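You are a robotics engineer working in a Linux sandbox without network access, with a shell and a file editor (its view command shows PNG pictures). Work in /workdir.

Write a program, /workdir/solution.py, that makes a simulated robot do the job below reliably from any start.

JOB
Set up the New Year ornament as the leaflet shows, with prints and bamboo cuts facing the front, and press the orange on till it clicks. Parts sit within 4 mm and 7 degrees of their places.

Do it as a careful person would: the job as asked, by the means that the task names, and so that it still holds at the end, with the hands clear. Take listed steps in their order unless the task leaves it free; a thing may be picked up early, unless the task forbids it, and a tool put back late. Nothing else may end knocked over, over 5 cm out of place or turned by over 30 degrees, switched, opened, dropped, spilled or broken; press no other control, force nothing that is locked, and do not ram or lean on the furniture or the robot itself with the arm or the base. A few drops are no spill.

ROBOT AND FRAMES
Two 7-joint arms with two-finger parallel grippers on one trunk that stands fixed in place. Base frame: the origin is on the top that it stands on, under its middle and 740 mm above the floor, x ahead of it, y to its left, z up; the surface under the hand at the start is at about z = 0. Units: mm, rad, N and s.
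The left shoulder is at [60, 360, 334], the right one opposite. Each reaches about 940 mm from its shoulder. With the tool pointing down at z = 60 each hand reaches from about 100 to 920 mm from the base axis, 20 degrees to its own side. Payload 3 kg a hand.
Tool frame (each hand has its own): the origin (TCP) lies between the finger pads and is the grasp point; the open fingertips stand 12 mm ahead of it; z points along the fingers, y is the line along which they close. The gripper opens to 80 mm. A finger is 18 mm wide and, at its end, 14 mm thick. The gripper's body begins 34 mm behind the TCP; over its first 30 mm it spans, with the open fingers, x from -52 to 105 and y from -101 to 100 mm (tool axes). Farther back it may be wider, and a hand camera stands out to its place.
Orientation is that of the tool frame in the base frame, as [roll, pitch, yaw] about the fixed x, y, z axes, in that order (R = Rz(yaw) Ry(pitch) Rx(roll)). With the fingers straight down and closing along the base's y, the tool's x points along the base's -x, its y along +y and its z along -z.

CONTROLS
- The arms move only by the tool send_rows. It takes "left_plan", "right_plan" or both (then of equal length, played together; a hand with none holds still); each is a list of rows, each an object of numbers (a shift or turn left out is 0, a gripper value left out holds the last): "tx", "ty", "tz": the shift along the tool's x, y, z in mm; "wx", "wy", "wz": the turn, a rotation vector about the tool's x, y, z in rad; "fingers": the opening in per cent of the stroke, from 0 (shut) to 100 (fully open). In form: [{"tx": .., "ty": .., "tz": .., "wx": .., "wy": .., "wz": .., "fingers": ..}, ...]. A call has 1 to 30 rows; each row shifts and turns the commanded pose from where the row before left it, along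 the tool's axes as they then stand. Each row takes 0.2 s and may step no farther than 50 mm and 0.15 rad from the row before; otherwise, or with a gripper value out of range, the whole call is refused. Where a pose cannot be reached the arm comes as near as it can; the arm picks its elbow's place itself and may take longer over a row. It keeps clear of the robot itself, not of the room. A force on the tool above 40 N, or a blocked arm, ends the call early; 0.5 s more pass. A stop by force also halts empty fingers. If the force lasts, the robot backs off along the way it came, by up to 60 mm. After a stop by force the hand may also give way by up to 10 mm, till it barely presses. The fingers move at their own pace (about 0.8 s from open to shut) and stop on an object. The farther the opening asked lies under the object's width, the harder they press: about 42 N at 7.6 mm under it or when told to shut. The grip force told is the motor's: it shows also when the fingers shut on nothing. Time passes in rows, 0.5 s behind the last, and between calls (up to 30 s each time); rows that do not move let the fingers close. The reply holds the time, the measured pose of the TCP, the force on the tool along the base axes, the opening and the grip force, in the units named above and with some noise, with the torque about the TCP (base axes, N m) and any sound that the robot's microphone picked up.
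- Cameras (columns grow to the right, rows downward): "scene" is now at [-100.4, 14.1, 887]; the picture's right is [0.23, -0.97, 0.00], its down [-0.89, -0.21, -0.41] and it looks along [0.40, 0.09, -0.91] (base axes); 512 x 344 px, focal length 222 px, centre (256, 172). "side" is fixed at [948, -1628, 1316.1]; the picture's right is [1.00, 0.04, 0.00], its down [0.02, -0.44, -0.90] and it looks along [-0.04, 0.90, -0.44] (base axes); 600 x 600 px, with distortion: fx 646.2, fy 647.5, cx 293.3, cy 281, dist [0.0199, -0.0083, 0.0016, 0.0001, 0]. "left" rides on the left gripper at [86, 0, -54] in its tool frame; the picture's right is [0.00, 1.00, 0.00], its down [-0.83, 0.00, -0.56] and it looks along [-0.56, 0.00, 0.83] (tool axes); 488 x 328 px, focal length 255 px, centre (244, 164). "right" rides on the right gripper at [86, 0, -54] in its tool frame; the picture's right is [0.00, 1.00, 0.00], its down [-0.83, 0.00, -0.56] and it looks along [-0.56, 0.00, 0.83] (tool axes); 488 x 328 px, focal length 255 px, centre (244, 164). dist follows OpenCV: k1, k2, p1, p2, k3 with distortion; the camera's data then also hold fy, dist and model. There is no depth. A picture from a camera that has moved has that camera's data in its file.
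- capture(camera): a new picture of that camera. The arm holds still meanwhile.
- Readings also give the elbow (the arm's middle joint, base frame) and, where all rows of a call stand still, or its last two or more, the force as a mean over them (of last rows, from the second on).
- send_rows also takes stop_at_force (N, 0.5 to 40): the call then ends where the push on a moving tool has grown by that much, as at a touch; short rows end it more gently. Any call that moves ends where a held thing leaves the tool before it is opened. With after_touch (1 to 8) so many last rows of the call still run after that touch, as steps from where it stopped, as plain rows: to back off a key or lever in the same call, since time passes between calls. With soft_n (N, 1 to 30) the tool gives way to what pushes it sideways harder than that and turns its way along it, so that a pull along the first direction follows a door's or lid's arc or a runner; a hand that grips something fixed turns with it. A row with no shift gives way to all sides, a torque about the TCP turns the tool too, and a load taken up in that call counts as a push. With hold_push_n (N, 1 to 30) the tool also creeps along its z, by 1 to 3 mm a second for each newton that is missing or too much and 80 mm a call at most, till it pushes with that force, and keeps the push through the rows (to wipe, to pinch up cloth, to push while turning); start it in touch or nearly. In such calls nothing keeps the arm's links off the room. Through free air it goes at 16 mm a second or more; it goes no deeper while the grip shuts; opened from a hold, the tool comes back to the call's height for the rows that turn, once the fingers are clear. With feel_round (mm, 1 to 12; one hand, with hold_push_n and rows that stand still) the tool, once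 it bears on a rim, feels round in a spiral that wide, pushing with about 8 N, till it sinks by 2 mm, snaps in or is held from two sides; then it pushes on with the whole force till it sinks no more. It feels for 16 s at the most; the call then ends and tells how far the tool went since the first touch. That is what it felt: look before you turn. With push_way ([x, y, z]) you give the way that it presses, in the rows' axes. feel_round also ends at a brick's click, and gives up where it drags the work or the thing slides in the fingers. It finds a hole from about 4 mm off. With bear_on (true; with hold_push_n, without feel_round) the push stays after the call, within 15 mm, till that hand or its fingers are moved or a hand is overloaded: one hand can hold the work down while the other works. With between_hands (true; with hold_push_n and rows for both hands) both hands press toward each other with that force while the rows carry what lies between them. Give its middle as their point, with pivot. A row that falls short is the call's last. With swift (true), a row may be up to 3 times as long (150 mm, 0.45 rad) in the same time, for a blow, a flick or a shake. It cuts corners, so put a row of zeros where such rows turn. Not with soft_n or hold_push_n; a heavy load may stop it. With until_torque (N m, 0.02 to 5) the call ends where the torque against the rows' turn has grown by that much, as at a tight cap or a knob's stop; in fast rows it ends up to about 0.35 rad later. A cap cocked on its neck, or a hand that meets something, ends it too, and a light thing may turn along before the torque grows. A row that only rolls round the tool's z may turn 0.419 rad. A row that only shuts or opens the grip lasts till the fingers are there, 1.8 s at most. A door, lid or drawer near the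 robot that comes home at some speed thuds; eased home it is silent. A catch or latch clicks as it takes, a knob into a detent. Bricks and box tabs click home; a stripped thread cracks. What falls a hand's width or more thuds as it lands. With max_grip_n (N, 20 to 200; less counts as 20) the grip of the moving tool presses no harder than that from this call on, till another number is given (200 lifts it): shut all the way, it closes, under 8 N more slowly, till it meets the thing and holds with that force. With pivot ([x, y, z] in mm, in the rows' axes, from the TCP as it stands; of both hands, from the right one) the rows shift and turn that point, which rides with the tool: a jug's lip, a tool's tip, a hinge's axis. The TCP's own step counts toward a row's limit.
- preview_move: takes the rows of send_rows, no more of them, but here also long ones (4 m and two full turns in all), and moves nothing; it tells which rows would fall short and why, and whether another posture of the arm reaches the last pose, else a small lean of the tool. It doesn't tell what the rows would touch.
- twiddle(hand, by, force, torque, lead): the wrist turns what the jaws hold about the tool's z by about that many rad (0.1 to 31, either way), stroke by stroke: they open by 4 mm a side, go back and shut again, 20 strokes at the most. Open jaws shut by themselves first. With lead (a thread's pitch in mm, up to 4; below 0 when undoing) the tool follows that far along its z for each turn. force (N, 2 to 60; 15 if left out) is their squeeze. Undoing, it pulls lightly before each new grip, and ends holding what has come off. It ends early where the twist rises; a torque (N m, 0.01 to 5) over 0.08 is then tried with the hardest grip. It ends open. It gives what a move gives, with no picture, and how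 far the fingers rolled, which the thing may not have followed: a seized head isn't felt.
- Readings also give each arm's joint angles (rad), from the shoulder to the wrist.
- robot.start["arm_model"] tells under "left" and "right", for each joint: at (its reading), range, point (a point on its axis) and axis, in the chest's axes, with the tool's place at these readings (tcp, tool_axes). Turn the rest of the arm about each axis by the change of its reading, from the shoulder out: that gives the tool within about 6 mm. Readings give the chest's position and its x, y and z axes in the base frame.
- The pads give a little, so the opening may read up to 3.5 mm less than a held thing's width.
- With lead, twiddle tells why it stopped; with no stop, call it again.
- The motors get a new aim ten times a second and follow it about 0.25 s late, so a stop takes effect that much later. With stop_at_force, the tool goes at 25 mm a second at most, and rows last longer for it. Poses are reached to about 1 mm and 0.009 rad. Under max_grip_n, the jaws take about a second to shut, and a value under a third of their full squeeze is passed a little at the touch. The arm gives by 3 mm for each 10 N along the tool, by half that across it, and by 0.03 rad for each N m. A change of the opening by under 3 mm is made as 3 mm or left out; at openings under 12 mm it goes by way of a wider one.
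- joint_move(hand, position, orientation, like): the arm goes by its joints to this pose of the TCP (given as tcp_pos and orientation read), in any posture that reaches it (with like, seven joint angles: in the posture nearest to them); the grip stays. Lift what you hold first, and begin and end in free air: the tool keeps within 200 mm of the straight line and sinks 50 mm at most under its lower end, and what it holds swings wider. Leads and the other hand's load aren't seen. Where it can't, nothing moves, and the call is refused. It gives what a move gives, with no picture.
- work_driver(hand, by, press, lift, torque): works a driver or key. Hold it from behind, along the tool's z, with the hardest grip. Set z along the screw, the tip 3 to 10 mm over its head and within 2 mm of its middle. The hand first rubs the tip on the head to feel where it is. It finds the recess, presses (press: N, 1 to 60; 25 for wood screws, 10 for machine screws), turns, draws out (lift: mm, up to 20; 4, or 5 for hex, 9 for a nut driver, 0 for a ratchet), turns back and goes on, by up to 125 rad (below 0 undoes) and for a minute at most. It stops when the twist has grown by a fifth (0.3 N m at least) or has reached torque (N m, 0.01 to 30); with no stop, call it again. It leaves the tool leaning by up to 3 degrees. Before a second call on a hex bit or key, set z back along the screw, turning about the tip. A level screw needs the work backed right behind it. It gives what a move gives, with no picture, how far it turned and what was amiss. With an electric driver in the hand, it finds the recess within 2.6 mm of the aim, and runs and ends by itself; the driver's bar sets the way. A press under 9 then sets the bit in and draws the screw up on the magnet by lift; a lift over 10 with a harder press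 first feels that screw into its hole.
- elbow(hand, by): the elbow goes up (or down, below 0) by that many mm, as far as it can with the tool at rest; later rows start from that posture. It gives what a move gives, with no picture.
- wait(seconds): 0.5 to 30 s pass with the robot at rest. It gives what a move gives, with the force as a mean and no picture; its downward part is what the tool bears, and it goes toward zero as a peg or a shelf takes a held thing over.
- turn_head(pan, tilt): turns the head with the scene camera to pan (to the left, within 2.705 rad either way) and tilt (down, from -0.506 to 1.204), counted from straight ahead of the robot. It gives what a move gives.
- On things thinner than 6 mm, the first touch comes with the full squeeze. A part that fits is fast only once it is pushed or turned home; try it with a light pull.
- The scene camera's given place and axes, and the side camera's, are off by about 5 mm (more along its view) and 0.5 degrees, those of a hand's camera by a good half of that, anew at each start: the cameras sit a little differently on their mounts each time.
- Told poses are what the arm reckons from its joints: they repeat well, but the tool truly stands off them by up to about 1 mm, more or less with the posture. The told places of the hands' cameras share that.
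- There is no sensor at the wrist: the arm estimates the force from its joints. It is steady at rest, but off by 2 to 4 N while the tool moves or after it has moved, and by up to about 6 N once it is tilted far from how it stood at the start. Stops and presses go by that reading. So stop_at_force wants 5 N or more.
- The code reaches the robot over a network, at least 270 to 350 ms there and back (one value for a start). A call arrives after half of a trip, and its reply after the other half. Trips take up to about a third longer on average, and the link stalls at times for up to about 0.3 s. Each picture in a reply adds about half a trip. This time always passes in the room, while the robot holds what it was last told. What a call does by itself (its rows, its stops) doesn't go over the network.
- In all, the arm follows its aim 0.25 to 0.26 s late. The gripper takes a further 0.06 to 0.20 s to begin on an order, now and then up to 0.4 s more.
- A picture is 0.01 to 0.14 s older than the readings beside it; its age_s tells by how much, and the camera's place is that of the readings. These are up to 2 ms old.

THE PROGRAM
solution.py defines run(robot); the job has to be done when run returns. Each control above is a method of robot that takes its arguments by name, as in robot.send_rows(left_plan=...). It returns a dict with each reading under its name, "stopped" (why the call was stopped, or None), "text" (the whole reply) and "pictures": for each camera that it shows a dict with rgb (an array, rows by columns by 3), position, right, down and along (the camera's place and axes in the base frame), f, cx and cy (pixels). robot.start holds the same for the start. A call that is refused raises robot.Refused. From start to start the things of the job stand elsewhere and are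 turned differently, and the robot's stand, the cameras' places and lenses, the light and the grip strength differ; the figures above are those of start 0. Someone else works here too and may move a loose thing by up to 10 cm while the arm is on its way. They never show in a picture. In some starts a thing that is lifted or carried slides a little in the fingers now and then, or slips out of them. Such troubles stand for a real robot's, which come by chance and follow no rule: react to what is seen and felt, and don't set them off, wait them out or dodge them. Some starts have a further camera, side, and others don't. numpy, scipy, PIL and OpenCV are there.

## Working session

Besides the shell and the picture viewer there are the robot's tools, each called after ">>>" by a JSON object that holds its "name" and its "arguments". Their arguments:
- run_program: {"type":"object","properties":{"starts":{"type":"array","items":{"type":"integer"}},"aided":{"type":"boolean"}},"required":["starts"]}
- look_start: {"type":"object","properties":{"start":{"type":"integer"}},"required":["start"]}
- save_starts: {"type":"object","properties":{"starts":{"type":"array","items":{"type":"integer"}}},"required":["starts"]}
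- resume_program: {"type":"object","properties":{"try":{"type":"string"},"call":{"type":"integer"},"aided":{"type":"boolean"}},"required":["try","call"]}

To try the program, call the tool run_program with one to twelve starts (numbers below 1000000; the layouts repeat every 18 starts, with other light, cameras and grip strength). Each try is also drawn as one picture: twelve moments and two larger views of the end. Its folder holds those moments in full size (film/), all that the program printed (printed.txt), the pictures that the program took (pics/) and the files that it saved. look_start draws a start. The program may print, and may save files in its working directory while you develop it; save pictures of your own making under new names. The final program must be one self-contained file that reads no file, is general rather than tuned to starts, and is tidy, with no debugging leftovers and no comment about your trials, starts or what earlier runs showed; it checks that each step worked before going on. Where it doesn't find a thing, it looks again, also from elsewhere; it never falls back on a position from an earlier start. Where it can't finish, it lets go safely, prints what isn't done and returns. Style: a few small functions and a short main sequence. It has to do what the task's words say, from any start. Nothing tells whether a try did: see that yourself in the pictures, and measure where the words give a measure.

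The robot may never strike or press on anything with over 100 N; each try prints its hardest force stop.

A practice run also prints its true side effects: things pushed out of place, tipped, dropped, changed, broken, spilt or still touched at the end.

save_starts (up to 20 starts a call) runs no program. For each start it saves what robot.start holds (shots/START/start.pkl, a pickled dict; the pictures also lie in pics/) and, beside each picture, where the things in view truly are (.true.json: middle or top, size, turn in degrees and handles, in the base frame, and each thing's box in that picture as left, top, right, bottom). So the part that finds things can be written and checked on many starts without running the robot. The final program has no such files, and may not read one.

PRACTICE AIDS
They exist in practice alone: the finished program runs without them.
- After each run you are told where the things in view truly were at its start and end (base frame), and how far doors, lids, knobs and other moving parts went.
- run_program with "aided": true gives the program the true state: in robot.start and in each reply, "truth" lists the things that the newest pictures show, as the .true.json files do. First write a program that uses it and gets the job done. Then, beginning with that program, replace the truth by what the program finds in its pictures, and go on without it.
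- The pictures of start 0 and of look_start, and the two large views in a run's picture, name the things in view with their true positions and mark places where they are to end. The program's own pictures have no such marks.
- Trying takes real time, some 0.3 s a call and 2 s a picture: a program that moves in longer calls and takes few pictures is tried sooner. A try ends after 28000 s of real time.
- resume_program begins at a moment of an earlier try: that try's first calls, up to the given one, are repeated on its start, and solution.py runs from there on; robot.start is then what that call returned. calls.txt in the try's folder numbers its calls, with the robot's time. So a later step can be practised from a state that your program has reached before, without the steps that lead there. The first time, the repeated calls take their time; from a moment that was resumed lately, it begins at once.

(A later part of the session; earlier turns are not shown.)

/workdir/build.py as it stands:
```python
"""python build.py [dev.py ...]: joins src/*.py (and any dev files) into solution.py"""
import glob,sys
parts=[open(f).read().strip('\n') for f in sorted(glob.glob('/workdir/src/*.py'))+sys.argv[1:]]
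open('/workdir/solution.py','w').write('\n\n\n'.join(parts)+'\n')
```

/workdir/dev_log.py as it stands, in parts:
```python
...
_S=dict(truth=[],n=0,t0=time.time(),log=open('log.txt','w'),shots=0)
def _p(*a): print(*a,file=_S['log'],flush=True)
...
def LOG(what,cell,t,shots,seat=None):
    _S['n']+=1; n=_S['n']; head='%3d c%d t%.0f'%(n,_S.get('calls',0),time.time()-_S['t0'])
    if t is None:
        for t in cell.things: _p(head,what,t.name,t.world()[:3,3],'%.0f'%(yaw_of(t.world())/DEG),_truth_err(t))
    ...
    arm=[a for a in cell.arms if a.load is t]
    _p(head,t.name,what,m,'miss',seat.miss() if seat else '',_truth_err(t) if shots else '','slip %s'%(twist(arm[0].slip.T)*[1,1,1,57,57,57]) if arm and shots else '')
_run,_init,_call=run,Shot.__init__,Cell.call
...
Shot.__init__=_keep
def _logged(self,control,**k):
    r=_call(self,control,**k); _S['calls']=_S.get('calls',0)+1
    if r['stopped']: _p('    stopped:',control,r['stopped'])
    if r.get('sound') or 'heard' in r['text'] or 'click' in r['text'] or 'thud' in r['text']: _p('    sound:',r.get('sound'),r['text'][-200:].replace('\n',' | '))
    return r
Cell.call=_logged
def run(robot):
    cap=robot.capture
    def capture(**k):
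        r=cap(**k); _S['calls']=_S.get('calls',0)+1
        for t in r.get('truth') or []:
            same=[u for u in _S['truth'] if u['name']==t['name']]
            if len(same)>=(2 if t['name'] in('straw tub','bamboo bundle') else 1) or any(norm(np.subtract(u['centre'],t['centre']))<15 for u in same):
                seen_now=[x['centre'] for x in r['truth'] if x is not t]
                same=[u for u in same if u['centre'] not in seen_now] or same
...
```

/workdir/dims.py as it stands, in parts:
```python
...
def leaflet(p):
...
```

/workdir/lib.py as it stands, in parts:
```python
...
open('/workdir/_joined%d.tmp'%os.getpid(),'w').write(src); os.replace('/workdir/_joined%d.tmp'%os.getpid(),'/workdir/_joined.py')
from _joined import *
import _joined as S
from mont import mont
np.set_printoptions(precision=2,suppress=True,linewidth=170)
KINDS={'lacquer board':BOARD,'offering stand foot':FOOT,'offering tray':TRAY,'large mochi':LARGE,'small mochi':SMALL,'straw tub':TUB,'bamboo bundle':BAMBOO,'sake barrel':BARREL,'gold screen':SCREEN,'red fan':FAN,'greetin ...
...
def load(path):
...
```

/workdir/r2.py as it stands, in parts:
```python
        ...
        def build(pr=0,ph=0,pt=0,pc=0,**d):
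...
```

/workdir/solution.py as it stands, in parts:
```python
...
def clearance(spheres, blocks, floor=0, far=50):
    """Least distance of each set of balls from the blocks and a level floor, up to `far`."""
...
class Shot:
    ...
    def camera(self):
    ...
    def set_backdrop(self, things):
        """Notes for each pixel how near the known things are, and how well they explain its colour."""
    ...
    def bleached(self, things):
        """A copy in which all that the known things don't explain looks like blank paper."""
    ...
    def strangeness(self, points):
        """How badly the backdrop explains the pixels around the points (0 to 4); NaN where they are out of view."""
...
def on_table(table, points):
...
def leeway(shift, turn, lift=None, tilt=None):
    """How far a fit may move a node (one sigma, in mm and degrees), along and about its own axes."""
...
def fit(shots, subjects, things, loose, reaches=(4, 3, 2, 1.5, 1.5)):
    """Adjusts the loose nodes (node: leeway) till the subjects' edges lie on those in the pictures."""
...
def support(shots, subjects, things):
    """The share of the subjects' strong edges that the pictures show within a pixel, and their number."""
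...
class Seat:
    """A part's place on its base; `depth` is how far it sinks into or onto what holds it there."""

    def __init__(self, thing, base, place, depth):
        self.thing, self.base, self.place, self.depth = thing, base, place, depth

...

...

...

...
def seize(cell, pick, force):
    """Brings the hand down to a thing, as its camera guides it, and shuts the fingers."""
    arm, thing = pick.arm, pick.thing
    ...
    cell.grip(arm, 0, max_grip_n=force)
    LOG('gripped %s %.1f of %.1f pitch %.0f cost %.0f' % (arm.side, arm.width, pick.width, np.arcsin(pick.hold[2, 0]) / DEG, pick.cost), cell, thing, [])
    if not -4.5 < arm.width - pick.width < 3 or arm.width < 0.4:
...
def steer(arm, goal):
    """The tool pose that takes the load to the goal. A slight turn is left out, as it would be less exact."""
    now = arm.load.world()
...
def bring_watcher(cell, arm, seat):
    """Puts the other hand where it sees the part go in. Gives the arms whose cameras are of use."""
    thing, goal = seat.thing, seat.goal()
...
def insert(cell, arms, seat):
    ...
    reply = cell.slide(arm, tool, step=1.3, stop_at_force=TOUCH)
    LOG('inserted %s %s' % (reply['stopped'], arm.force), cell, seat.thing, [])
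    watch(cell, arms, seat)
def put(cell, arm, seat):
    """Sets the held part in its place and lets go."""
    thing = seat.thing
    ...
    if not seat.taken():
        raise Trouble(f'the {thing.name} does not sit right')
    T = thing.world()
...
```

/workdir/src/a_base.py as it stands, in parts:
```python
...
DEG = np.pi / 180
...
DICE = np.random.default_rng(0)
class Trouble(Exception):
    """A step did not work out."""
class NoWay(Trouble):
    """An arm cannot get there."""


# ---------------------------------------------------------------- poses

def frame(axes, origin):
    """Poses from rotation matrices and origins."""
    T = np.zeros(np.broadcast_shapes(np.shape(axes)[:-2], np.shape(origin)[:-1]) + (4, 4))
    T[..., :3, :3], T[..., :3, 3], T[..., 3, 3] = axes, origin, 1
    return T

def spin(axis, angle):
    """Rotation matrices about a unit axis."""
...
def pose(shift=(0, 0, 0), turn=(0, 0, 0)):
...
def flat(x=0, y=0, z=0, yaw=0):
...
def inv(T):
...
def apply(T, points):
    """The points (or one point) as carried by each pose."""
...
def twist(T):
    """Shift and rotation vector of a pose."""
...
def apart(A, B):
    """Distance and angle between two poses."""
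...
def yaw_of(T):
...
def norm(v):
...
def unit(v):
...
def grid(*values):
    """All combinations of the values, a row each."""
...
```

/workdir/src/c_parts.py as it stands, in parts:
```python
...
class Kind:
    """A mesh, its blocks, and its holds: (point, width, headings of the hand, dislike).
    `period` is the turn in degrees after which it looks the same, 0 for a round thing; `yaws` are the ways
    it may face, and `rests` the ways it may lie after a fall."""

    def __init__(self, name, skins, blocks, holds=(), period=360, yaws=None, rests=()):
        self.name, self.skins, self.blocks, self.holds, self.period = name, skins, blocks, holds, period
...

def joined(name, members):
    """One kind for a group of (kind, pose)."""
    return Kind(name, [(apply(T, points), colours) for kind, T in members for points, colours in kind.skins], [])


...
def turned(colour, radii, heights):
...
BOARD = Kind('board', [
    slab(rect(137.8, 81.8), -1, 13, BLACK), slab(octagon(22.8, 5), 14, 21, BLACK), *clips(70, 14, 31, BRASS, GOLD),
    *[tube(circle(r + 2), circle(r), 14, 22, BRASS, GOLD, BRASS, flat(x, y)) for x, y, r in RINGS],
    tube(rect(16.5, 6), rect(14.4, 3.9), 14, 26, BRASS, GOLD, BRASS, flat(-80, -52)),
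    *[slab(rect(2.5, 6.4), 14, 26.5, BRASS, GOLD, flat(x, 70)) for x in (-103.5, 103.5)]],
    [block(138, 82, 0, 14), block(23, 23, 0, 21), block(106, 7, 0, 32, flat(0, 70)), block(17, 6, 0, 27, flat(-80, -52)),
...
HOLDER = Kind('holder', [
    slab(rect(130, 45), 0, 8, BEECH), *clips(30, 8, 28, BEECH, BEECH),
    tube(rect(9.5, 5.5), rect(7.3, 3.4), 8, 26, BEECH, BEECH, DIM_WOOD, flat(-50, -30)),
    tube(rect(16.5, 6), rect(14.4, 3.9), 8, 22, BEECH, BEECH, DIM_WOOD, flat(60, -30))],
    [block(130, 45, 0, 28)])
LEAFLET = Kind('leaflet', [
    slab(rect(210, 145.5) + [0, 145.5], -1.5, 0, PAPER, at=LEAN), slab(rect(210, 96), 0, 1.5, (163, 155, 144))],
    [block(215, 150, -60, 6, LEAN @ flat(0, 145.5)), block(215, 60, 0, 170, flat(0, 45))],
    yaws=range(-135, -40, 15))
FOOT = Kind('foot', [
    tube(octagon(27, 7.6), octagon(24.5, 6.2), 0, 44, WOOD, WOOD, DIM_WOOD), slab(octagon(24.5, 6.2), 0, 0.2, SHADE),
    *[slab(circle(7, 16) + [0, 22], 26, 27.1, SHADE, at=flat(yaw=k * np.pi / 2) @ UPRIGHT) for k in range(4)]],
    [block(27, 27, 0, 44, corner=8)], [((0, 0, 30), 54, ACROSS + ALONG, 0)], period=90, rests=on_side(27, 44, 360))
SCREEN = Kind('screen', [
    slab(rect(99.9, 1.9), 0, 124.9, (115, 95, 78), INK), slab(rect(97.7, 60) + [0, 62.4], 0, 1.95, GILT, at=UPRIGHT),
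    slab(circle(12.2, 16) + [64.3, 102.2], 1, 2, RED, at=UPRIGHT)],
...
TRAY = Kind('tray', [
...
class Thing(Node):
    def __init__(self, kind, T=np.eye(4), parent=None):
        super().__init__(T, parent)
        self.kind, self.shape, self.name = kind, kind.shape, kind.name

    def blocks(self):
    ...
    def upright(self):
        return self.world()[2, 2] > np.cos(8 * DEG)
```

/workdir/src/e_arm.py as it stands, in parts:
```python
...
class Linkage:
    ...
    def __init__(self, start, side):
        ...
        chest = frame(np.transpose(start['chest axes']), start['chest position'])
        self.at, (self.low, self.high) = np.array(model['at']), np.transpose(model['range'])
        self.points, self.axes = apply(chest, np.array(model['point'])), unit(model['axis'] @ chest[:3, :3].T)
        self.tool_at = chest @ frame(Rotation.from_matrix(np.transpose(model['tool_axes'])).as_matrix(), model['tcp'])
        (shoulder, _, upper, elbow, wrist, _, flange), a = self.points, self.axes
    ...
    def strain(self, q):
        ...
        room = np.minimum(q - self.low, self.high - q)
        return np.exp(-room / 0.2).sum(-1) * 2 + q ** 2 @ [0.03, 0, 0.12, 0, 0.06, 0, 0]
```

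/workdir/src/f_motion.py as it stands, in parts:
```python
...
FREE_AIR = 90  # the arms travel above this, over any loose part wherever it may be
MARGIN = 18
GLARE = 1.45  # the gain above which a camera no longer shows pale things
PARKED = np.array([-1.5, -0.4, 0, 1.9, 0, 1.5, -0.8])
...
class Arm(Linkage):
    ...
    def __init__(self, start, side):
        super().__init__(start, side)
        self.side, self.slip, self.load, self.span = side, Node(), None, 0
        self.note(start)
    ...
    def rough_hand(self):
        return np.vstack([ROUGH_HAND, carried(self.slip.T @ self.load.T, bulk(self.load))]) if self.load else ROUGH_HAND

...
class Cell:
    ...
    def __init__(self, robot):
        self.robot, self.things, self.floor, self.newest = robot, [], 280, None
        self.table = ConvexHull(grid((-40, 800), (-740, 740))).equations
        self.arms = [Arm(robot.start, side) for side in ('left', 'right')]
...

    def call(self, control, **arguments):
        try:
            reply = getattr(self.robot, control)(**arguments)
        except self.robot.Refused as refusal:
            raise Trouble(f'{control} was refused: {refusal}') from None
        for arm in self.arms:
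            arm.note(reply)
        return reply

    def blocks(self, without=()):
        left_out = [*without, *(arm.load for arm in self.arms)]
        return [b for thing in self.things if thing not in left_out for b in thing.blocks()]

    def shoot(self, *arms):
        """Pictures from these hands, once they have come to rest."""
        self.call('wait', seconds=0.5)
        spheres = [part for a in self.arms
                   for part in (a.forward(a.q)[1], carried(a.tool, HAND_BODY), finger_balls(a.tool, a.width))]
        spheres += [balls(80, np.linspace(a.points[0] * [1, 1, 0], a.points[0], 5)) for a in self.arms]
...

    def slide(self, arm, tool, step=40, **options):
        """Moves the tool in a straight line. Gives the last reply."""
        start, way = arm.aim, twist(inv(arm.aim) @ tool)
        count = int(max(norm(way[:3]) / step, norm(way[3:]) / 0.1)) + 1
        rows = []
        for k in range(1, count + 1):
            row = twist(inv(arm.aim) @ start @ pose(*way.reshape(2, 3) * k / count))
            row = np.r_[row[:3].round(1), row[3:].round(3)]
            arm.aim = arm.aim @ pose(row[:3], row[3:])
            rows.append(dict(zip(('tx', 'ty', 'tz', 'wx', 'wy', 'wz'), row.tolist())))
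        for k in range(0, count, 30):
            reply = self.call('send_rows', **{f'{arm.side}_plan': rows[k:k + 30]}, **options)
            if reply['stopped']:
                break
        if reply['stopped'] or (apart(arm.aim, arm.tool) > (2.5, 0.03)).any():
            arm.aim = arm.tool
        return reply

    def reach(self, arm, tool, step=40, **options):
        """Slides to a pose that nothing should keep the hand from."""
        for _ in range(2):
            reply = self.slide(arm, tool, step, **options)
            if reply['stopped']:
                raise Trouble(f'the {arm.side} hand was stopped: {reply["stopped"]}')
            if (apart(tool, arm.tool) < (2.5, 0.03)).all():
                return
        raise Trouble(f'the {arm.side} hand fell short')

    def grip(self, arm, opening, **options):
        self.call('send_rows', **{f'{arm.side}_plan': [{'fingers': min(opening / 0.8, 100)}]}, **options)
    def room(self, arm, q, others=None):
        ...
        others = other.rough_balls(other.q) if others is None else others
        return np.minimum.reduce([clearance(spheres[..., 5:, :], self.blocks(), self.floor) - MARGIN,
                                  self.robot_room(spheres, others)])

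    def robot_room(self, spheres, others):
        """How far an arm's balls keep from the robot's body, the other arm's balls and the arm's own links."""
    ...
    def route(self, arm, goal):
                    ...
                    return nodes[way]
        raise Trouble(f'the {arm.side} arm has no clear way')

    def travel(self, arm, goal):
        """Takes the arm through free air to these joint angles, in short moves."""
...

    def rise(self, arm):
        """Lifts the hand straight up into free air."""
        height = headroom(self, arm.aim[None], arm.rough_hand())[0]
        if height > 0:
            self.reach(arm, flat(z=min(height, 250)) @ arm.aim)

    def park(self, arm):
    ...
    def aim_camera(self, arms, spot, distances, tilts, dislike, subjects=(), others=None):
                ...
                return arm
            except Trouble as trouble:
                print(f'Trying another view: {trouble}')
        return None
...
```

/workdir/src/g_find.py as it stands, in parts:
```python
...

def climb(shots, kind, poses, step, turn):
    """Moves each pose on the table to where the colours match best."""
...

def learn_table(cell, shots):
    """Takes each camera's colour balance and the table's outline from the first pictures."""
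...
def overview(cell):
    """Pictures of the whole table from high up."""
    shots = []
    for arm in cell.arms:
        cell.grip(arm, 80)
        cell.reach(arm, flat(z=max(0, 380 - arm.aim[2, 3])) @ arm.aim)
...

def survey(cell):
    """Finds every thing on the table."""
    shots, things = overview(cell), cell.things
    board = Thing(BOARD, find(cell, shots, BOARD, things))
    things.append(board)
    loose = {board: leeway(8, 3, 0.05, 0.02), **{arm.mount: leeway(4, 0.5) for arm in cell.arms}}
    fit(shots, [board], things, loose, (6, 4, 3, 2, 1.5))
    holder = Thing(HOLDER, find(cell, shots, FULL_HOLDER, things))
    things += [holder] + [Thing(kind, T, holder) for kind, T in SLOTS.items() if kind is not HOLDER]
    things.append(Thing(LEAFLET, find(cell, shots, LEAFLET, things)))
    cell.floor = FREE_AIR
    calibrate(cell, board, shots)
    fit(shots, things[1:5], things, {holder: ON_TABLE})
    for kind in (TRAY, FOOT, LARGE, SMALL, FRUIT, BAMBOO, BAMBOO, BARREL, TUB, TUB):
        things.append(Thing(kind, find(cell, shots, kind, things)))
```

```bash
cd /workdir && tail -22 runs/020_start10/log.txt | cut -c1-200; tail -5 runs/020_start10/calls.txt | cut -c1-400; cat t31.py
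```

```text
    try: _run(robot)
         ~~~~^^^^^^^
  File "solution.py", line 1452, in run
    set_up(cell, seat)
    ~~~~~~^^^^^^^^^^^^
  File "solution.py", line 1433, in set_up
    return move(cell, pick, seat)
  File "solution.py", line 1408, in move
    put(cell, pick.arm, seat)
    ~~~^^^^^^^^^^^^^^^^^^^^^^
  File "solution.py", line 1357, in put
    cell.travel(arm, q)
    ~~~~~~~~~~~^^^^^^^^
  File "solution.py", line 848, in travel
    reply = self.call('joint_move', hand=arm.side, position=tool[:3, 3].tolist(), like=q.tolist(),
                      orientation=Rotation.from_matrix(tool[:3, :3]).as_euler('xyz').tolist())
  File "solution.py", line 1486, in _logged
    r=_call(self,control,**k); _S['calls']=_S.get('calls',0)+1
  File "solution.py", line 750, in call
    raise Trouble(f'{control} was refused: {refusal}') from None
<run_path>.Trouble: joint_move was refused: it found no way there; nothing moved

239 470.7 s wait
240 471.1 s capture
241 473.4 s send_rows
242 475.1 s send_rows
243 476.6 s send_rows
"""take fits from perturbed starts, and merits for true and absent things"""
from refine import *
rng=np.random.default_rng(1)
for name in ['foot','screen','tray','large mochi','fan','small mochi','orange','tub','bamboo']:
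    for g in groups(name,'0[12][089]*',held=False):
        if len(g['shots'])!=3 or len({s.arm.side for s in g['shots']})>1: continue
        t,things,shots=g['t'],g['things'],g['shots']; T0=t.T.copy(); errs=[]
        class C: pass
        C.things=things
        t.T=T0@flat(*rng.normal(0,1,2),0,rng.normal(0,.02)); ms=[]
        for k in (1,2,3):
            fit(shots[:k],[t],things,{t:leeway(2,3,.7,.1)}); errs.append((t.T-T0)[:3,3]); ms.append(seen(C,shots[k-1:k],t))
        T1=t.T.copy(); ab=[]
        for d in ((40,0),(0,40),(-30,-30)):
            t.T=flat(*d)@T1; fit(shots[1:2],[t],things,{t:leeway(2,3,.7,.1)}); ab.append(seen(C,shots[1:2],t))
        print('%-12s %-15s'%(name,g['tag']),*[e.round(1) for e in errs],'merits',np.round(ms,2),'absent',np.round(ab,2))
```

```bash
cd /workdir && grep -h "TROUBLE\|slid" runs/019*/log.txt | cut -c1-260; grep -n "" runs/020_start10/log.txt | sed -n 17,40p | cut -c1-160
```

```text
tray TROUBLE in carry the left arm was stopped: stopped (left hand): the held thing left the tool; the commanded pose is now the mea | z 164 w 0.0 (array([  10.,   -6., -124.]), [251.0, 500.0, 15.0], 'tilt', 0)
tub TROUBLE in down width 0.6 | z 30 w 0.6 (array([-80.,  19.,   0.]), [470.0, 109.0, 17.0], 'tilt', 0)
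foot TROUBLE in go joint_move was refused: it found no way there; nothing moved | z 241 w 80.0 (array([0., 0., 0.]), [259.0, 329.0, 22.0], 'tilt', 0)
tray TROUBLE in down width 0.0 | z 25 w 0.0 (array([-69.,  29.,   0.]), [238.0, 632.0, 15.0], 'tilt', 0)
foot TROUBLE in down the right hand was stopped: stopped in row 1 (right hand): the force on the tool changed by as much as was ask | z 55 w 76.2 (array([-53., -18.,   0.]), [229.0, 312.0, 22.0], 'tilt', 0)
small mochi TROUBLE in down width 0.5 | z 17 w 0.5 (array([13., 74.,  0.]), [534.0, 127.0, 15.0], 'tilt', 0)
tub slid [ 0. -2. -1.] tilt 2
tub slid [  1.   0. -13.] tilt 1
tray slid [  0.   1. -13.] tilt 4
tub slid [ 0. -1. -4.] tilt 0
bamboo TROUBLE in back the right arm was stopped: stopped (right hand): the held thing left the tool; the commanded pose is now the m | z 179 w 0.0 (array([-105.,  130., -161.]), [176.0, 121.0, 11.0], 'tilt', 91)
foot TROUBLE in down the right hand was stopped: stopped in row 1 (right hand): the force on the tool changed by as much as was ask | z 56 w 75.9 (array([39., 61.,  0.]), [448.0, 368.0, 22.0], 'tilt', 0)
tray TROUBLE in go joint_move was refused: it found no way there; nothing moved | z 349 w 75.9 (array([0., 0., 0.]), [294.0, 426.0, 15.0], 'tilt', 0)
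large mochi slid [ 4. -7.  0.] tilt 0
orange slid [ 0. -0. -1.] tilt 4
tub slid [2. 1. 0.] tilt 0
barrel slid [0. 0. 0.] tilt 3
tray slid [-0. -1. -6.] tilt 1
orange TROUBLE in go joint_move was refused: it found no way there; nothing moved | z 193 w 68.2 (array([ 0.,  0., -0.]), [292.0, 385.0, 12.0], 'tilt', 0)
barrel TROUBLE in go joint_move was refused: it found no way there; nothing moved | z 355 w 40.9 (array([-0.,  0.,  0.]), [323.0, -356.0, 18.0], 'tilt', 0)
17:  2 c120 t305 foot take merit 0.81 r0.80/308 miss  err [ 0.1 -0.2  0.6] yaw -0 tilt 0/0 
18:  3 c123 t309 foot take merit 0.84 r0.85/420 miss  err [-0.4 -0.3  0.9] yaw -0 tilt 0/0 
19:  4 c126 t313 foot between merit 0.45 r0.47/344 miss  err [-0.2 -0.2  0.8] yaw -0 tilt 0/0 
20:  5 c127 t315 foot gripped right 54.0 of 54.0 pitch 0 cost 6  miss   
21:  6 c138 t340 foot watch merit 0.96 r0.57/324 l0.80/191 miss [ 0.2 26.6  0.2  0.1] err [-0.1 -0.3 -0.4] yaw -0 tilt 0/0 slip [ 0.1  0.2  0.  -0.1  0.2 -0. ]
22:  7 c142 t347 foot watch merit 0.82 r0.58/322 l0.69/159 miss [ 0.4 11.4  0.2  0.1] err [-0.1 -0.2  0.3] yaw -0 tilt 0/0 slip [ 0.1  0.2  0.  -0.   0.2  0. ]
23:  8 c144 t352 foot inserted None [ 0.5  0.5 -1.5]  miss   
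24:  9 c147 t355 foot watch merit 0.75 r0.57/328 l0.72/151 miss [0.5 1.  0.1 0.1] err [-0.1 -0.   0. ] yaw -0 tilt 0/0 slip [ 0.1  0.2 -0.  -0.   0.1  0. ]
25: 10 c153 t361 foot watch merit 1.24 r0.93/444 l0.99/233 miss [0.4 0.2 0.2 0. ] err [-0.5 -0.2  0.2] yaw -0 tilt 0/0 
26: 11 c166 t381 screen take merit 0.95 l1.00/434 miss  err [-0.2  0.5 -0.6] yaw -0 tilt 0/0 
27: 12 c169 t384 screen take merit 1.03 l0.97/429 miss  err [-0.4  0.3 -0.8] yaw -0 tilt 0/0 
28: 13 c172 t388 screen between merit 0.85 l0.90/276 miss  err [-0.3  0.4 -1.3] yaw -0 tilt 0/0 
29: 14 c173 t390 screen gripped left 4.0 of 4.0 pitch 0 cost 5  miss   
30: 15 c184 t426 screen watch merit 1.25 l1.00/56 r0.98/466 miss [ 2.2 39.2  0.8  0. ] err [-0.5  0.6  0.7] yaw -0 tilt 1/0 slip [-0.5  0.2 -1.1 -0.8  0.   0. ]
31: 16 c188 t435 screen watch merit 1.30 l0.89/56 r0.92/467 miss [ 0.8 22.   0.2  0. ] err [0.3 0.5 0.5] yaw -0 tilt 0/1 slip [-0.6  0.2 -1.2 -0.8  0.1  0. ]
32: 17 c192 t443 screen watch merit 1.30 l1.00/45 r0.92/463 miss [ 0.3 21.9  0.2  0. ] err [0.3 1.3 0.4] yaw -0 tilt 0/1 slip [-0.5  0.2 -1.2 -0.9  0.1  0. ]
33:    stopped: send_rows stopped in row 5 (left hand): the force on the tool changed by as much as was asked; the commanded pose now lies on the row's line, as
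34: 18 c194 t448 screen inserted stopped in row 5 (left hand): the force on the tool changed by as much as was asked; the commanded pose now lies on the row's l
35: 19 c197 t454 screen watch merit 1.28 l0.91/55 r0.91/464 miss [ 1.2 18.3  0.1  0. ] err [-0.1  0.7 -0.2] yaw -0 tilt 0/1 slip [-0.5  0.2 -1.2 -0.8  0.2  0. ]
36: 20 c201 t462 screen watch merit 1.24 l1.00/55 r0.93/469 miss [ 0.9 37.9  0.1  0. ] err [-0.   1.4  0.4] yaw -0 tilt 0/1 slip [-0.4  0.2 -1.1 -0.9  0.1  0. ]
37: 21 c205 t471 screen watch merit 1.29 l0.93/55 r0.92/466 miss [ 0.9 22.   0.2  0. ] err [0.  1.2 0.5] yaw -0 tilt 0/1 slip [-0.6  0.2 -1.1 -0.9  0.2  0. ]
38: 22 c209 t479 screen watch merit 1.28 l0.93/55 r0.92/466 miss [ 1.  22.   0.2  0. ] err [0.  1.1 0.5] yaw -0 tilt 0/1 slip [-0.6  0.2 -1.1 -0.9  0.2  0. ]
39: 23 c213 t487 screen watch merit 1.29 l0.93/55 r0.92/465 miss [ 0.9 22.   0.2  0. ] err [0.  1.2 0.5] yaw -0 tilt 0/1 slip [-0.6  0.2 -1.1 -0.9  0.2  0. ]
40: 24 c215 t496 screen inserted None [-0.3 -0.1  0.4]  miss   
```

```bash
cd /workdir && python - <<'EOF'
import re
def sub(f,a,b,n=1):
    s=open(f).read(); assert s.count(a)>=1,(f,a); open(f,'w').write(s.replace(a,b) if n==0 else s.replace(a,b,n))
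# base
sub('src/a_base.py','''    """An arm cannot get there."""
''','''    """An arm cannot get there."""


class Lost(Trouble):
    """A thing has to be looked for again."""

    def __init__(self, thing):
        super().__init__(f'the {thing.name} is not where it was')
        thing.lost = True
''')
# parts
sub('src/c_parts.py','''        self.kind, self.shape, self.name = kind, kind.shape, kind.name
''','''        self.kind, self.shape, self.name, self.lost = kind, kind.shape, kind.name, False
''')
sub('src/c_parts.py','''def joined(name, members):
    """One kind for a group of (kind, pose)."""
    return Kind(name, [(apply(T, points), colours) for kind, T in members for points, colours in kind.skins], [])
''','''def joined(members):
    """One kind for a group of (kind, pose). It stands for the first of them."""
    skins = [(apply(T, points), colours) for kind, T in members for points, colours in kind.skins]
    (first, T), *others = members
    group = Kind(first.name, skins, [], period=360 if others or T[2, 2] < 0.9 else first.period)
    group.origin = T
    return group
''')
sub('src/c_parts.py','''    it may face, and `rests` the ways it may lie after a fall."""
''','''    it may face, and `rests` the ways it may lie after a fall."""
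    origin = np.eye(4)
''')
sub('src/c_parts.py','''        return self.world()[2, 2] > np.cos(8 * DEG)''','''        return self.world()[2, 2] > np.cos(15 * DEG)''')
# arm
sub('src/e_arm.py','''        self.at, (self.low, self.high) = np.array(model['at']), np.transpose(model['range'])
''','''        self.at, (self.low, self.high) = np.array(model['at']), np.transpose(model['range'])
        self.whim = np.zeros(7)  # a liking for some postures, drawn anew so that a second try goes another way
''')
sub('src/e_arm.py','''0.06, 0, 0]''','''0.06, 0, 0] + (q - self.at) @ self.whim''')
# motion
f='src/f_motion.py'
sub(f,'''self.side, self.slip, self.load, self.span = side, Node(), None, 0''','''self.side, self.slip, self.load, self.span, self.refused = side, Node(), None, 0, []''')
sub(f,'''carried(self.slip.T @ self.load.T, bulk(self.load))''','''carried(self.load.T, bulk(self.load))''')
sub(f,'''        self.robot, self.things, self.floor, self.newest = robot, [], 280, None
''','''        self.robot, self.things, self.board, self.holder = robot, [], None, None
        self.floor, self.newest, self.heard = 280, None, ''
''')
sub(f,'''    def call(self, control, **arguments):
        try:
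            reply = getattr(self.robot, control)(**arguments)
        except self.robot.Refused as refusal:
            raise Trouble(f'{control} was refused: {refusal}') from None
        for arm in self.arms:
            arm.note(reply)
        return reply
''','''    def call(self, control, **arguments):
        """Uses a control, and notices when a held thing has slipped out. Gives why it was stopped, if it was."""
        try:
            reply = getattr(self.robot, control)(**arguments)
        except self.robot.Refused as refusal:
            raise NoWay(f'{control} was refused: {refusal}') from None
        self.heard += str(reply.get('heard', ''))
        for arm in self.arms:
            arm.note(reply)
        for arm in self.arms:
            if arm.load and (arm.width < 0.35 * arm.span or 'left the tool' in str(reply['stopped'])):
                thing, arm.load = arm.load, None
                thing.attach(None, flat(*arm.tool[:2, 3]))
                for each in self.arms:
                    each.aim = each.tool
                raise Lost(thing)
        return reply['stopped']
''')
s=open(f).read()
a=s.index("    def slide(self"); b=s.index("    def grip(self")
s=s[:a]+'''    def slide(self, arm, tool, step=40, **options):
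        """Moves the tool in a straight line. Gives why it was stopped, if it was."""
        start, way = arm.aim, twist(inv(arm.aim) @ tool).reshape(2, 3)
        count, rows = int(max(norm(way) / (step, 0.1))) + 1, []
        for k in range(1, count + 1):
            row = twist(inv(arm.aim) @ start @ pose(*way * k / count))
            row = np.r_[row[:3].round(1), row[3:].round(3)]
            arm.aim = arm.aim @ pose(row[:3], row[3:])
            rows.append(dict(zip(('tx', 'ty', 'tz', 'wx', 'wy', 'wz'), row.tolist())))
        for k in range(0, count, 30):
            if stopped := self.call('send_rows', **{f'{arm.side}_plan': rows[k:k + 30]}, **options):
                arm.aim = start @ pose(*way * (apply(inv(start), arm.tool[:3, 3]) @ way[0]) / (way[0] @ way[0] + 1e-3))
                break
        if (apart(arm.aim, arm.tool) > (2.5, 0.03)).any():
            arm.aim = arm.tool
        return stopped

    def reach(self, arm, tool, step=40, **options):
        """Slides to a pose that nothing should keep the hand from."""
        for _ in range(2):
            if stopped := self.slide(arm, tool, step, **options):
                raise Trouble(f'the {arm.side} hand was {stopped}')
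            if (apart(tool, arm.tool) < (2.5, 0.03)).all():
                return
        raise NoWay(f'the {arm.side} hand fell short')

'''+s[b:]
a=s.index("        return np.minimum.reduce([clearance(spheres[..., 5:, :], self.blocks(), self.floor)"); b=s.index("    def robot_room")
s=s[:a]+'''        return np.minimum.reduce([clearance(spheres[..., 5:, :], self.blocks(), self.floor) - MARGIN,
                                  self.robot_room(spheres, others), *[150 * norm(q - p) - 30 for p in arm.refused]])

'''+s[b:]
s=s.replace("raise Trouble(f'the {arm.side} arm has no clear way')","raise NoWay(f'the {arm.side} arm has no clear way')")
a=s.index("    def travel(self"); b=s.index("    def rise(self")
s=s[:a]+'''    def hop(self, arm, q, halvings=2):
        """One move by the joints. Where the robot refuses it, it is made in halves."""
        tool = arm.forward(q)[0]
        try:
            stopped = self.call('joint_move', hand=arm.side, position=tool[:3, 3].tolist(), like=q.tolist(),
                                orientation=Rotation.from_matrix(tool[:3, :3]).as_euler('xyz').tolist())
        except NoWay:
            if not halvings:
                arm.refused = arm.refused[-5:] + [q]
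                raise
            self.hop(arm, (arm.q + q) / 2, halvings - 1)
            return self.hop(arm, q, halvings - 1)
        arm.aim = arm.tool if stopped else tool
        if stopped:
            raise Trouble(f'the {arm.side} arm was {stopped}')

    def travel(self, arm, goal):
        """Takes the arm through free air to these joint angles, in short moves."""
        if abs(goal - arm.q).max() < 0.03:
            return
        way, self.newest = self.route(arm, goal), arm
        for a, b in zip(way, way[1:]):
            for q in np.linspace(a, b, int(abs((b - a) * JOINT_WEIGHTS).max() / 0.7) + 2)[1:]:
                self.hop(arm, q)

'''+s[b:]
s=s.replace('''            except Trouble as trouble:
                print(f'Trying another view: {trouble}')''','''            except NoWay as trouble:
                print(f'Trying another view, as {trouble}.')''')
s=s.replace('''        """Lifts the hand straight up into free air."""
        height = headroom(self, arm.aim[None], arm.rough_hand())[0]
        if height > 0:
            self.reach(arm, flat(z=min(height, 250)) @ arm.aim)
''','''        """Lifts the hand straight up into free air, gently at first."""
        height = min(headroom(self, arm.aim[None], arm.rough_hand())[0], 250)
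        top = flat(z=height) @ arm.aim
        if height > 30:
            self.reach(arm, flat(z=25) @ arm.aim, step=7)
        if height > 0:
            self.reach(arm, top)
''')
open(f,'w').write(s)

f='src/g_find.py'
s=open(f).read()
a=s.index("def climb("); b=s.index("def learn_table")
s=s[:a]+'''def climb(shots, kind, poses, moves):
    """Takes each pose to where the colours match best, by ever smaller shares of the moves (twists)."""
    moves = np.vstack([np.zeros(6), moves, -moves]) * [1, 1, 1, 1, 1, kind.period > 0]
    poses, scores = poses.copy(), np.zeros(len(poses))
    for scale, dots in ((0.6, 500), (0.3, 1000), (0.12, 1500)):
        steps, moving = pose(*np.split(moves * scale, 2, 1)), np.arange(len(poses))
        for _ in range(8):
            near = poses[moving, None] @ steps
            found = likeness(shots, kind, near.reshape(-1, 4, 4), dots)[0].reshape(len(near), -1)
            poses[moving], scores[moving] = near[np.arange(len(near)), found.argmax(1)], found.max(1)
            moving = moving[found.argmax(1) > 0]
            if not len(moving):
                break
    return poses, scores


def level_moves(step, degrees):
    return np.diag([step, step, 0, 0, 0, degrees * DEG])[[0, 1, 5]]


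def candidates(shots, kind, things, area):
    """The likeliest poses of a thing between two corners of the table."""
    corners, blocks = kind.shape.corners, MAST + [b for thing in things for b in thing.blocks()]
    step, wide = np.clip(kind.shape.radius / 5, 5, 20), np.ptp(corners[:, :2], axis=0).max() > 50
    spots = grid(*(np.arange(low, high, step) for low, high in area.T), [max(corners[:, 2].min(), 0) + 8])
    spots = spots[(np.nansum([shot.strangeness(spots) - 0.8 for shot in shots], 0) > 0) & on_table(shots[0].table, spots)]
    borne = clearance(balls(0, spots - 10 * Z)[:, None], blocks) < 0
    spots = spots[borne & (clearance(balls(5, spots)[:, None], blocks, -np.inf) > 0)]
    if not len(spots):
        return []
    poses = flat(*spots.T[:2], 0, kind.yaws[:None if wide else 1, None]).reshape(-1, 4, 4)
    poses = peaks(poses, likeness(shots, kind, poses, 60 + int(kind.shape.radius))[0], 10, 4 * step, 40 * DEG)
    return peaks(*climb(shots, kind, poses, level_moves(step, 15)), 3, kind.shape.radius, np.pi)


def settle(shots, thing, things):
    """Turns a standing thing to where it fits the pictures best. Gives its merit."""
    kind, tried = thing.kind, []
    poses, scores = climb(shots, kind, flat(*thing.world()[:3, 3], kind.yaws), level_moves(4, 8))
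    starts = peaks(poses, scores, 4, np.inf, min(kind.period / 6, 25) * DEG)
    for T, reaches in [(T, (4, 2.5, 1.5)) for T in starts] + [(starts[0], (12, 8, 6, 4, 2.5, 1.5))]:
        thing.attach(thing.parent, T)
        fit(shots, [thing], things, {thing: ON_TABLE}, reaches)
        tried.append((merit(shots, thing, things), thing.T))
    best, thing.T = max(tried, key=lambda pair: pair[0])
    return best


def locate(shots, kinds, things, area):
    """The best match for a thing in any of these guises, besides the known things: its merit and its pose."""
    if kinds == [LEAFLET]:
        shots = [shot.bleached(things) for shot in shots]
    for shot in shots:
        shot.set_backdrop(things)
    best = 0, None
    for kind in kinds:
        for T in candidates(shots, kind, things, area):
            thing = Thing(kind, T)
            best = max(best, (settle(shots, thing, things + [thing]), thing.T @ kind.origin), key=lambda pair: pair[0])
            if best[0] > 1 and kind is kinds[0]:
                return best
    return best


def find(cell, shots, kinds, things, near=None):
    """The pose of a thing on the table. Where the pictures don't show it clearly, the hands look again."""
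    needed = {LEAFLET.name: 0.4, BOARD.name: 0.75, HOLDER.name: 0.8}.get(kinds[0].name, CLEAR)
    area = EVERYWHERE if near is None else near[:2] + np.array([[-200], [200]])
    spots, fresh = [near] * 3 * (near is not None) + list(grid((220, 500), (-450, -150, 150, 450), [0])), list(shots[-2:])
    while True:
        score, T = locate(shots, kinds, things, area) if shots else (0, None)
        LOG('find %s %.2f %s' % (kinds[0].name, score, T is not None and T[:3, 2:].T), cell, None, None)
        if score > needed:
            return T
        if not spots:
            raise Trouble(f'the {kinds[0].name} is nowhere to be seen')
        spot, way = spots.pop(0), unit(np.r_[DICE.normal(size=2), 0])
        area = area if spot is near else EVERYWHERE
        fresh += cell.look(spot, (400, 470), (15, 30), lambda towards: 3 * towards @ way)
        if score > needed - 0.3:
            fresh += cell.look(T[:3, 3], (250, 330, 450), (15, 35), lambda towards: -3 * towards @ way)
        shots = fresh[-4:]


def seen(cell, shots, thing):
    """The merit of a thing where it is believed to be."""
    for shot in shots:
        shot.set_backdrop([other for other in cell.things if other is not thing])
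    return merit(shots, thing, cell.things)


def two_views(cell, thing, distances):
    """Pictures of a thing's place from two sides."""
    shots = cell.look(thing.centre(), distances, (15, 30), lambda towards: 0, subjects=[thing])
    way = sum(unit((shot.camera()[:3, 3] - thing.centre()) * [1, 1, 0]) for shot in shots) + 0 * X
    return shots + cell.look(thing.centre(), distances, (25, 40), lambda towards: 3 * towards @ way, subjects=[thing])


def find_again(cell, thing, doubtful=None):
    """Looks for a thing that was moved or has fallen. What it bears comes along, the doubtful part only perhaps."""
    if thing.parent:
        find_again(cell, thing.chain()[0], thing)
        shots = two_views(cell, thing, (220, 280, 340))
        fit(shots, [thing], cell.things, {thing: leeway(2, 3, 1, 2)})
        if seen(cell, shots, thing) > 0.7:
            return
    group = [thing] + [other for other in cell.things if thing in other.chain()[:-1]]
    rests = [np.eye(4), *thing.kind.rests] * (len(group) == 1) or [np.eye(4)]
    rests += [flat(z=14) @ rest for rest in rests if thing not in (cell.board, cell.holder)]
    guises = [joined([(part.kind, rest @ inv(thing.world()) @ part.world()) for part in group if part is not left_out])
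              for left_out in dict.fromkeys([None, doubtful]) for rest in rests]
    others, near = [other for other in cell.things if other not in group], thing.centre() * [1, 1, 0]
    thing.attach(None, find(cell, two_views(cell, thing, (350, 420)), guises, others, near))
    shots = two_views(cell, thing, (220, 280, 340))
    fit(shots, group, cell.things, {thing: ON_TABLE if thing.upright() else leeway(3, 15, tilt=3)})
    LOG('found again', cell, thing, shots)


def study(cell, thing):
    """Makes out from close by which way a standing thing faces."""
    shots = []
    for _ in range(4):
        spot = thing.centre()
        shots += cell.look(spot, (190, 230, 270), (40, 50), lambda way: 4 * way @ thing.world()[:3, 1], subjects=[thing])
        if not shots or seen(cell, shots, thing) < 0.2 or settle(shots, thing, cell.things) < 0.7:
            raise Lost(thing)
        LOG('study', cell, thing, shots)
        if min(unit((shot.camera()[:3, 3] - spot) * [1, 1, 0]) @ thing.world()[:3, 1] for shot in shots) < -0.5:
            return


'''+s[b:]
a=s.index("def survey(")
s=s[:a]+'''def survey(cell):
    """Finds every thing on the table."""
    things = cell.things = []
    shots = overview(cell)
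    board = cell.board = Thing(BOARD, find(cell, shots, [BOARD], things))
    things.append(board)
    loose = {board: leeway(8, 3, 0.05, 0.02), **{arm.mount: leeway(4, 0.5) for arm in cell.arms}}
    fit(shots, [board], things, loose, (6, 4, 3, 2, 1.5))
    holder = cell.holder = Thing(HOLDER, find(cell, shots, [joined([(HOLDER, flat()), *SLOTS.items()])], things))
    things += [holder] + [Thing(kind, T, holder) for kind, T in SLOTS.items()]
    things.append(Thing(LEAFLET, find(cell, shots, [LEAFLET], things)))
    cell.floor = FREE_AIR
    calibrate(cell, board, shots)
    fit(shots, things[1:5], things, {holder: ON_TABLE})
    for kind in (TRAY, FOOT, LARGE, SMALL, FRUIT, BAMBOO, BAMBOO, BARREL, TUB, TUB):
        things.append(Thing(kind, find(cell, shots, [kind], things)))
    LOG('survey', cell, None, [])
'''
s=s.replace('''    shots = []
    for arm in cell.arms:
        cell.grip(arm, 80)''','''    shots, cell.floor = [], ABOVE_ALL
    for arm in cell.arms:
        arm.gain = np.ones(3, np.float32)
        cell.grip(arm, 80)''')
open(f,'w').write(s)
sub('src/f_motion.py','''MARGIN = 18
''','''ABOVE_ALL = 280  # and above this while the tall things are not yet found
MARGIN = 18
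''')
sub('src/f_motion.py',"= 280, None, ''","= ABOVE_ALL, None, ''")
EOF
cat > src/h_grasp.py <<'EOF'
# ---------------------------------------------------------------- choosing a grasp

DOWN = np.diag([-1.0, 1.0, -1.0, 1.0])
SPARE_TO_TAKE, SPARE_TO_LEAVE = (9, 14, 22), (7, 11)  # by how much the jaws may stand wider than the part
HEIGHTS = flat(z=np.array([0, 7, 15, 25, 40, 60, 90, 130])[:, None])
SIGHT = balls(2, np.linspace((80, 0, -49), (30, 0, -12), 14))  # from a hand's camera towards its fingers


@functools.cache
def grasps(kind, lying):
    """Tool poses in a thing's frame, widths, dislikes, and families: grasps that only its symmetry tells apart.

    A thing that lies may have to be taken with the very tips."""
    rows = [(flat(*point, heading * DEG) @ pose(turn=(0, pitch * DEG, 0)) @ DOWN @ flat(z=-back), width,
             dislike + back / 3, (k, pitch, back, heading % kind.period if kind.period else 0))
            for k, (point, width, headings, dislike) in enumerate(kind.holds)
            for heading in headings for pitch in range(0, 360, 10) for back in range(0, 1 + 16 * lying, 4)]
    holds, widths, dislikes, families = map(np.array, zip(*rows))
    return holds, widths, dislikes, np.unique(families, axis=0, return_inverse=True)[1].ravel()


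def hand_room(tools, widths, spares, blocks):
    """For each tool pose the opening that leaves the most room on the way down to it, and that room."""
    openings = np.clip(np.add.outer(spares, widths), 14, 80)
    rooms = np.tile(clearance(carried(HEIGHTS @ tools, HAND_BODY), blocks, far=12).min(0), (len(spares), 1))
    free = rooms[0] > -2
    for room, opening in zip(rooms, openings if free.any() else ()):
        fingers = finger_balls(HEIGHTS @ tools[free], opening[free])
        room[free] = np.minimum(room[free], clearance(fingers, blocks, far=12).min(0))
    best = (rooms + openings / 100).argmax(0), np.arange(len(tools))
    return openings[best], rooms[best]


def postures_over(cell, arm, tools, slack):
    """For each tool pose the best posture in free air from which to go straight down to it, and its cost."""
    height = headroom(cell, tools, arm.rough_hand())
    Q = arm.postures(flat(z=np.minimum([0 * height, height, height + 30], 500)) @ tools)
    cost = np.nan_to_num(arm.strain(Q).max(0) + norm(Q[2] - Q[0]) / 2, nan=np.inf)
    few = np.argsort(cost, 1)[:, :21:3]
    Q, cost = np.nan_to_num(np.take_along_axis(Q[:2], few[None, ..., None], 2)), np.take_along_axis(cost, few, 1)
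    low, parked = arm.rough_balls(Q[0]), cell.other(arm).rough_balls(PARKED)
    room = np.minimum.reduce([clearance(low[..., 5:16, :], cell.blocks(), 40) - 10, cell.robot_room(low, parked),
                              cell.room(arm, Q[1], parked)])
    cost = np.where(room > -3 * slack, cost + 3 * np.exp(-np.maximum(room, -9) / 10), np.inf)
    best = np.arange(len(tools)), cost.argmin(1)
    return Q[1][best], cost[best]


class Approaches:
    """Ways for the hands to come down to each of some tool poses, with their openings, postures and costs."""

    def __init__(self, cell, arms, tools, widths, spares, blocks, slack=0):
        tilt = np.arccos(np.clip(-tools[:, 2, 2], -1, 1))
        steep, room, self.opening = tilt < 65 * DEG, np.full(len(tools), -np.inf), np.zeros(len(tools))
        if steep.any():
            self.opening[steep], room[steep] = hand_room(tools[steep], widths[steep], spares, blocks)
        free = room > 0.8 - slack
        self.q, self.cost = np.zeros((len(arms), len(tools), 7)), np.full((len(arms), len(tools)), np.inf)
        for k, arm in enumerate(arms if free.any() else ()):
            self.q[k, free], cost = postures_over(cell, arm, tools[free], slack)
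            blind = clearance(carried(HEIGHTS[1] @ tools[free], SIGHT), blocks) < 0
            self.cost[k, free] = cost + 8 * np.exp(-room[free] / 3) + 2 * tilt[free] ** 2 + 4 * blind


def blocks_with(cell, thing, T):
    """What is in the way once the thing stands at this pose."""
    return cell.blocks([thing]) + Thing(thing.kind, T).blocks()


def ways_to_take(cell, thing):
    holds, widths, *_ = grasps(thing.kind, not thing.upright())
    return Approaches(cell, cell.arms, thing.world() @ holds, widths, SPARE_TO_TAKE, cell.blocks())


def ways_to_leave(cell, thing, goal):
    holds, widths, *_ = grasps(thing.kind, not thing.upright())
    return Approaches(cell, cell.arms, goal @ holds, widths, SPARE_TO_LEAVE, blocks_with(cell, thing, goal))


class Pick:
    """The best grasp that serves both to take a thing and to set it at a goal; its cost is infinite if none does."""

    def __init__(self, cell, thing, goal=None):
        holds, widths, dislikes, family = grasps(thing.kind, not thing.upright())
        self.thing, self.taking = thing, ways_to_take(cell, thing)
        costs = self.taking.cost + dislikes
        if goal is not None:
            self.leaving, alike = ways_to_leave(cell, thing, goal), np.full(costs.shape, np.inf)
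            np.minimum.at(alike, (slice(None), family), self.leaving.cost)
            costs += alike[:, family]
        a, k = np.unravel_index(costs.argmin(), costs.shape)
        self.arm, self.q, self.cost = cell.arms[a], self.taking.q[a, k], costs[a, k]
        self.hold, self.width, self.opening = holds[k], widths[k], self.taking.opening[k]


def ways_to_place(cell, arm, poses):
    """Ways to set the held thing at each of these poses, which differ only in where it faces."""
    return Approaches(cell, [arm], poses @ inv(arm.load.T), np.full(len(poses), arm.span), SPARE_TO_LEAVE,
                      blocks_with(cell, arm.load, poses[0]), slack=1.5)


def plan_place(cell, arm, goal):
    """The posture over the goal and the opening to let go with. A thing that is alike all round is turned to suit."""
    thing = arm.load
    turns = flat(yaw=np.arange(0, 360, thing.kind.period or 10) * DEG)
    ways = ways_to_place(cell, arm, goal @ turns)
    cost = ways.cost[0] + norm((ways.q[0] - arm.q) * JOINT_WEIGHTS) / 8
    if cost.min() == np.inf:
        raise NoWay(f'the hand has no room to set the {thing.name} there')
    thing.T = thing.T @ inv(turns[cost.argmin()])
    return ways.q[0, cost.argmin()], ways.opening[cost.argmin()]


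def free_spots(cell):
    """Roomy spots on the table, the best first, each as poses that face all ways."""
    spots = grid(range(200, 601, 40), range(-520, 521, 40), [0])
    room = clearance(balls(0, spots + 12 * Z)[:, None], cell.blocks() + cell.body, -np.inf, 130)
    worth, fit_for_use = room - norm(spots - [380, 0, 0]) / 12, (room > 65) & on_table(cell.table + [0, 0, 70], spots)
    spots = peaks(flat(*spots[fit_for_use].T), worth[fit_for_use], 14, 90, np.pi)
    return spots[:, None] @ flat(yaw=np.arange(0, 360, 30) * DEG)


def stopover(cell, thing, *ways):
    """A pose on a free spot where the thing can be handled with a good grasp of each of these ways."""
    (holds, widths, *_), options = grasps(thing.kind, not thing.upright()), []
    for poses in free_spots(cell):
        cost = 0
        for way in ways:
            good = np.argsort(way.cost.min(0) + 99 * (holds[:, 2, 2] > -np.cos(65 * DEG)))[:16]
            there = Approaches(cell, cell.arms, (poses[:, None] @ holds[good]).reshape(-1, 4, 4),
                               np.tile(widths[good], len(poses)), SPARE_TO_TAKE, cell.blocks([thing]))
            costs = there.cost.reshape(2, len(poses), -1) + way.cost[:, None, good]
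            cost = cost + (costs.min((0, 2)) if thing.kind.period else np.full(len(poses), costs.min()))
        options += [(cost.min(), poses[cost.argmin()])] * int(cost.min() < np.inf)
        if len(options) == 3:
            break
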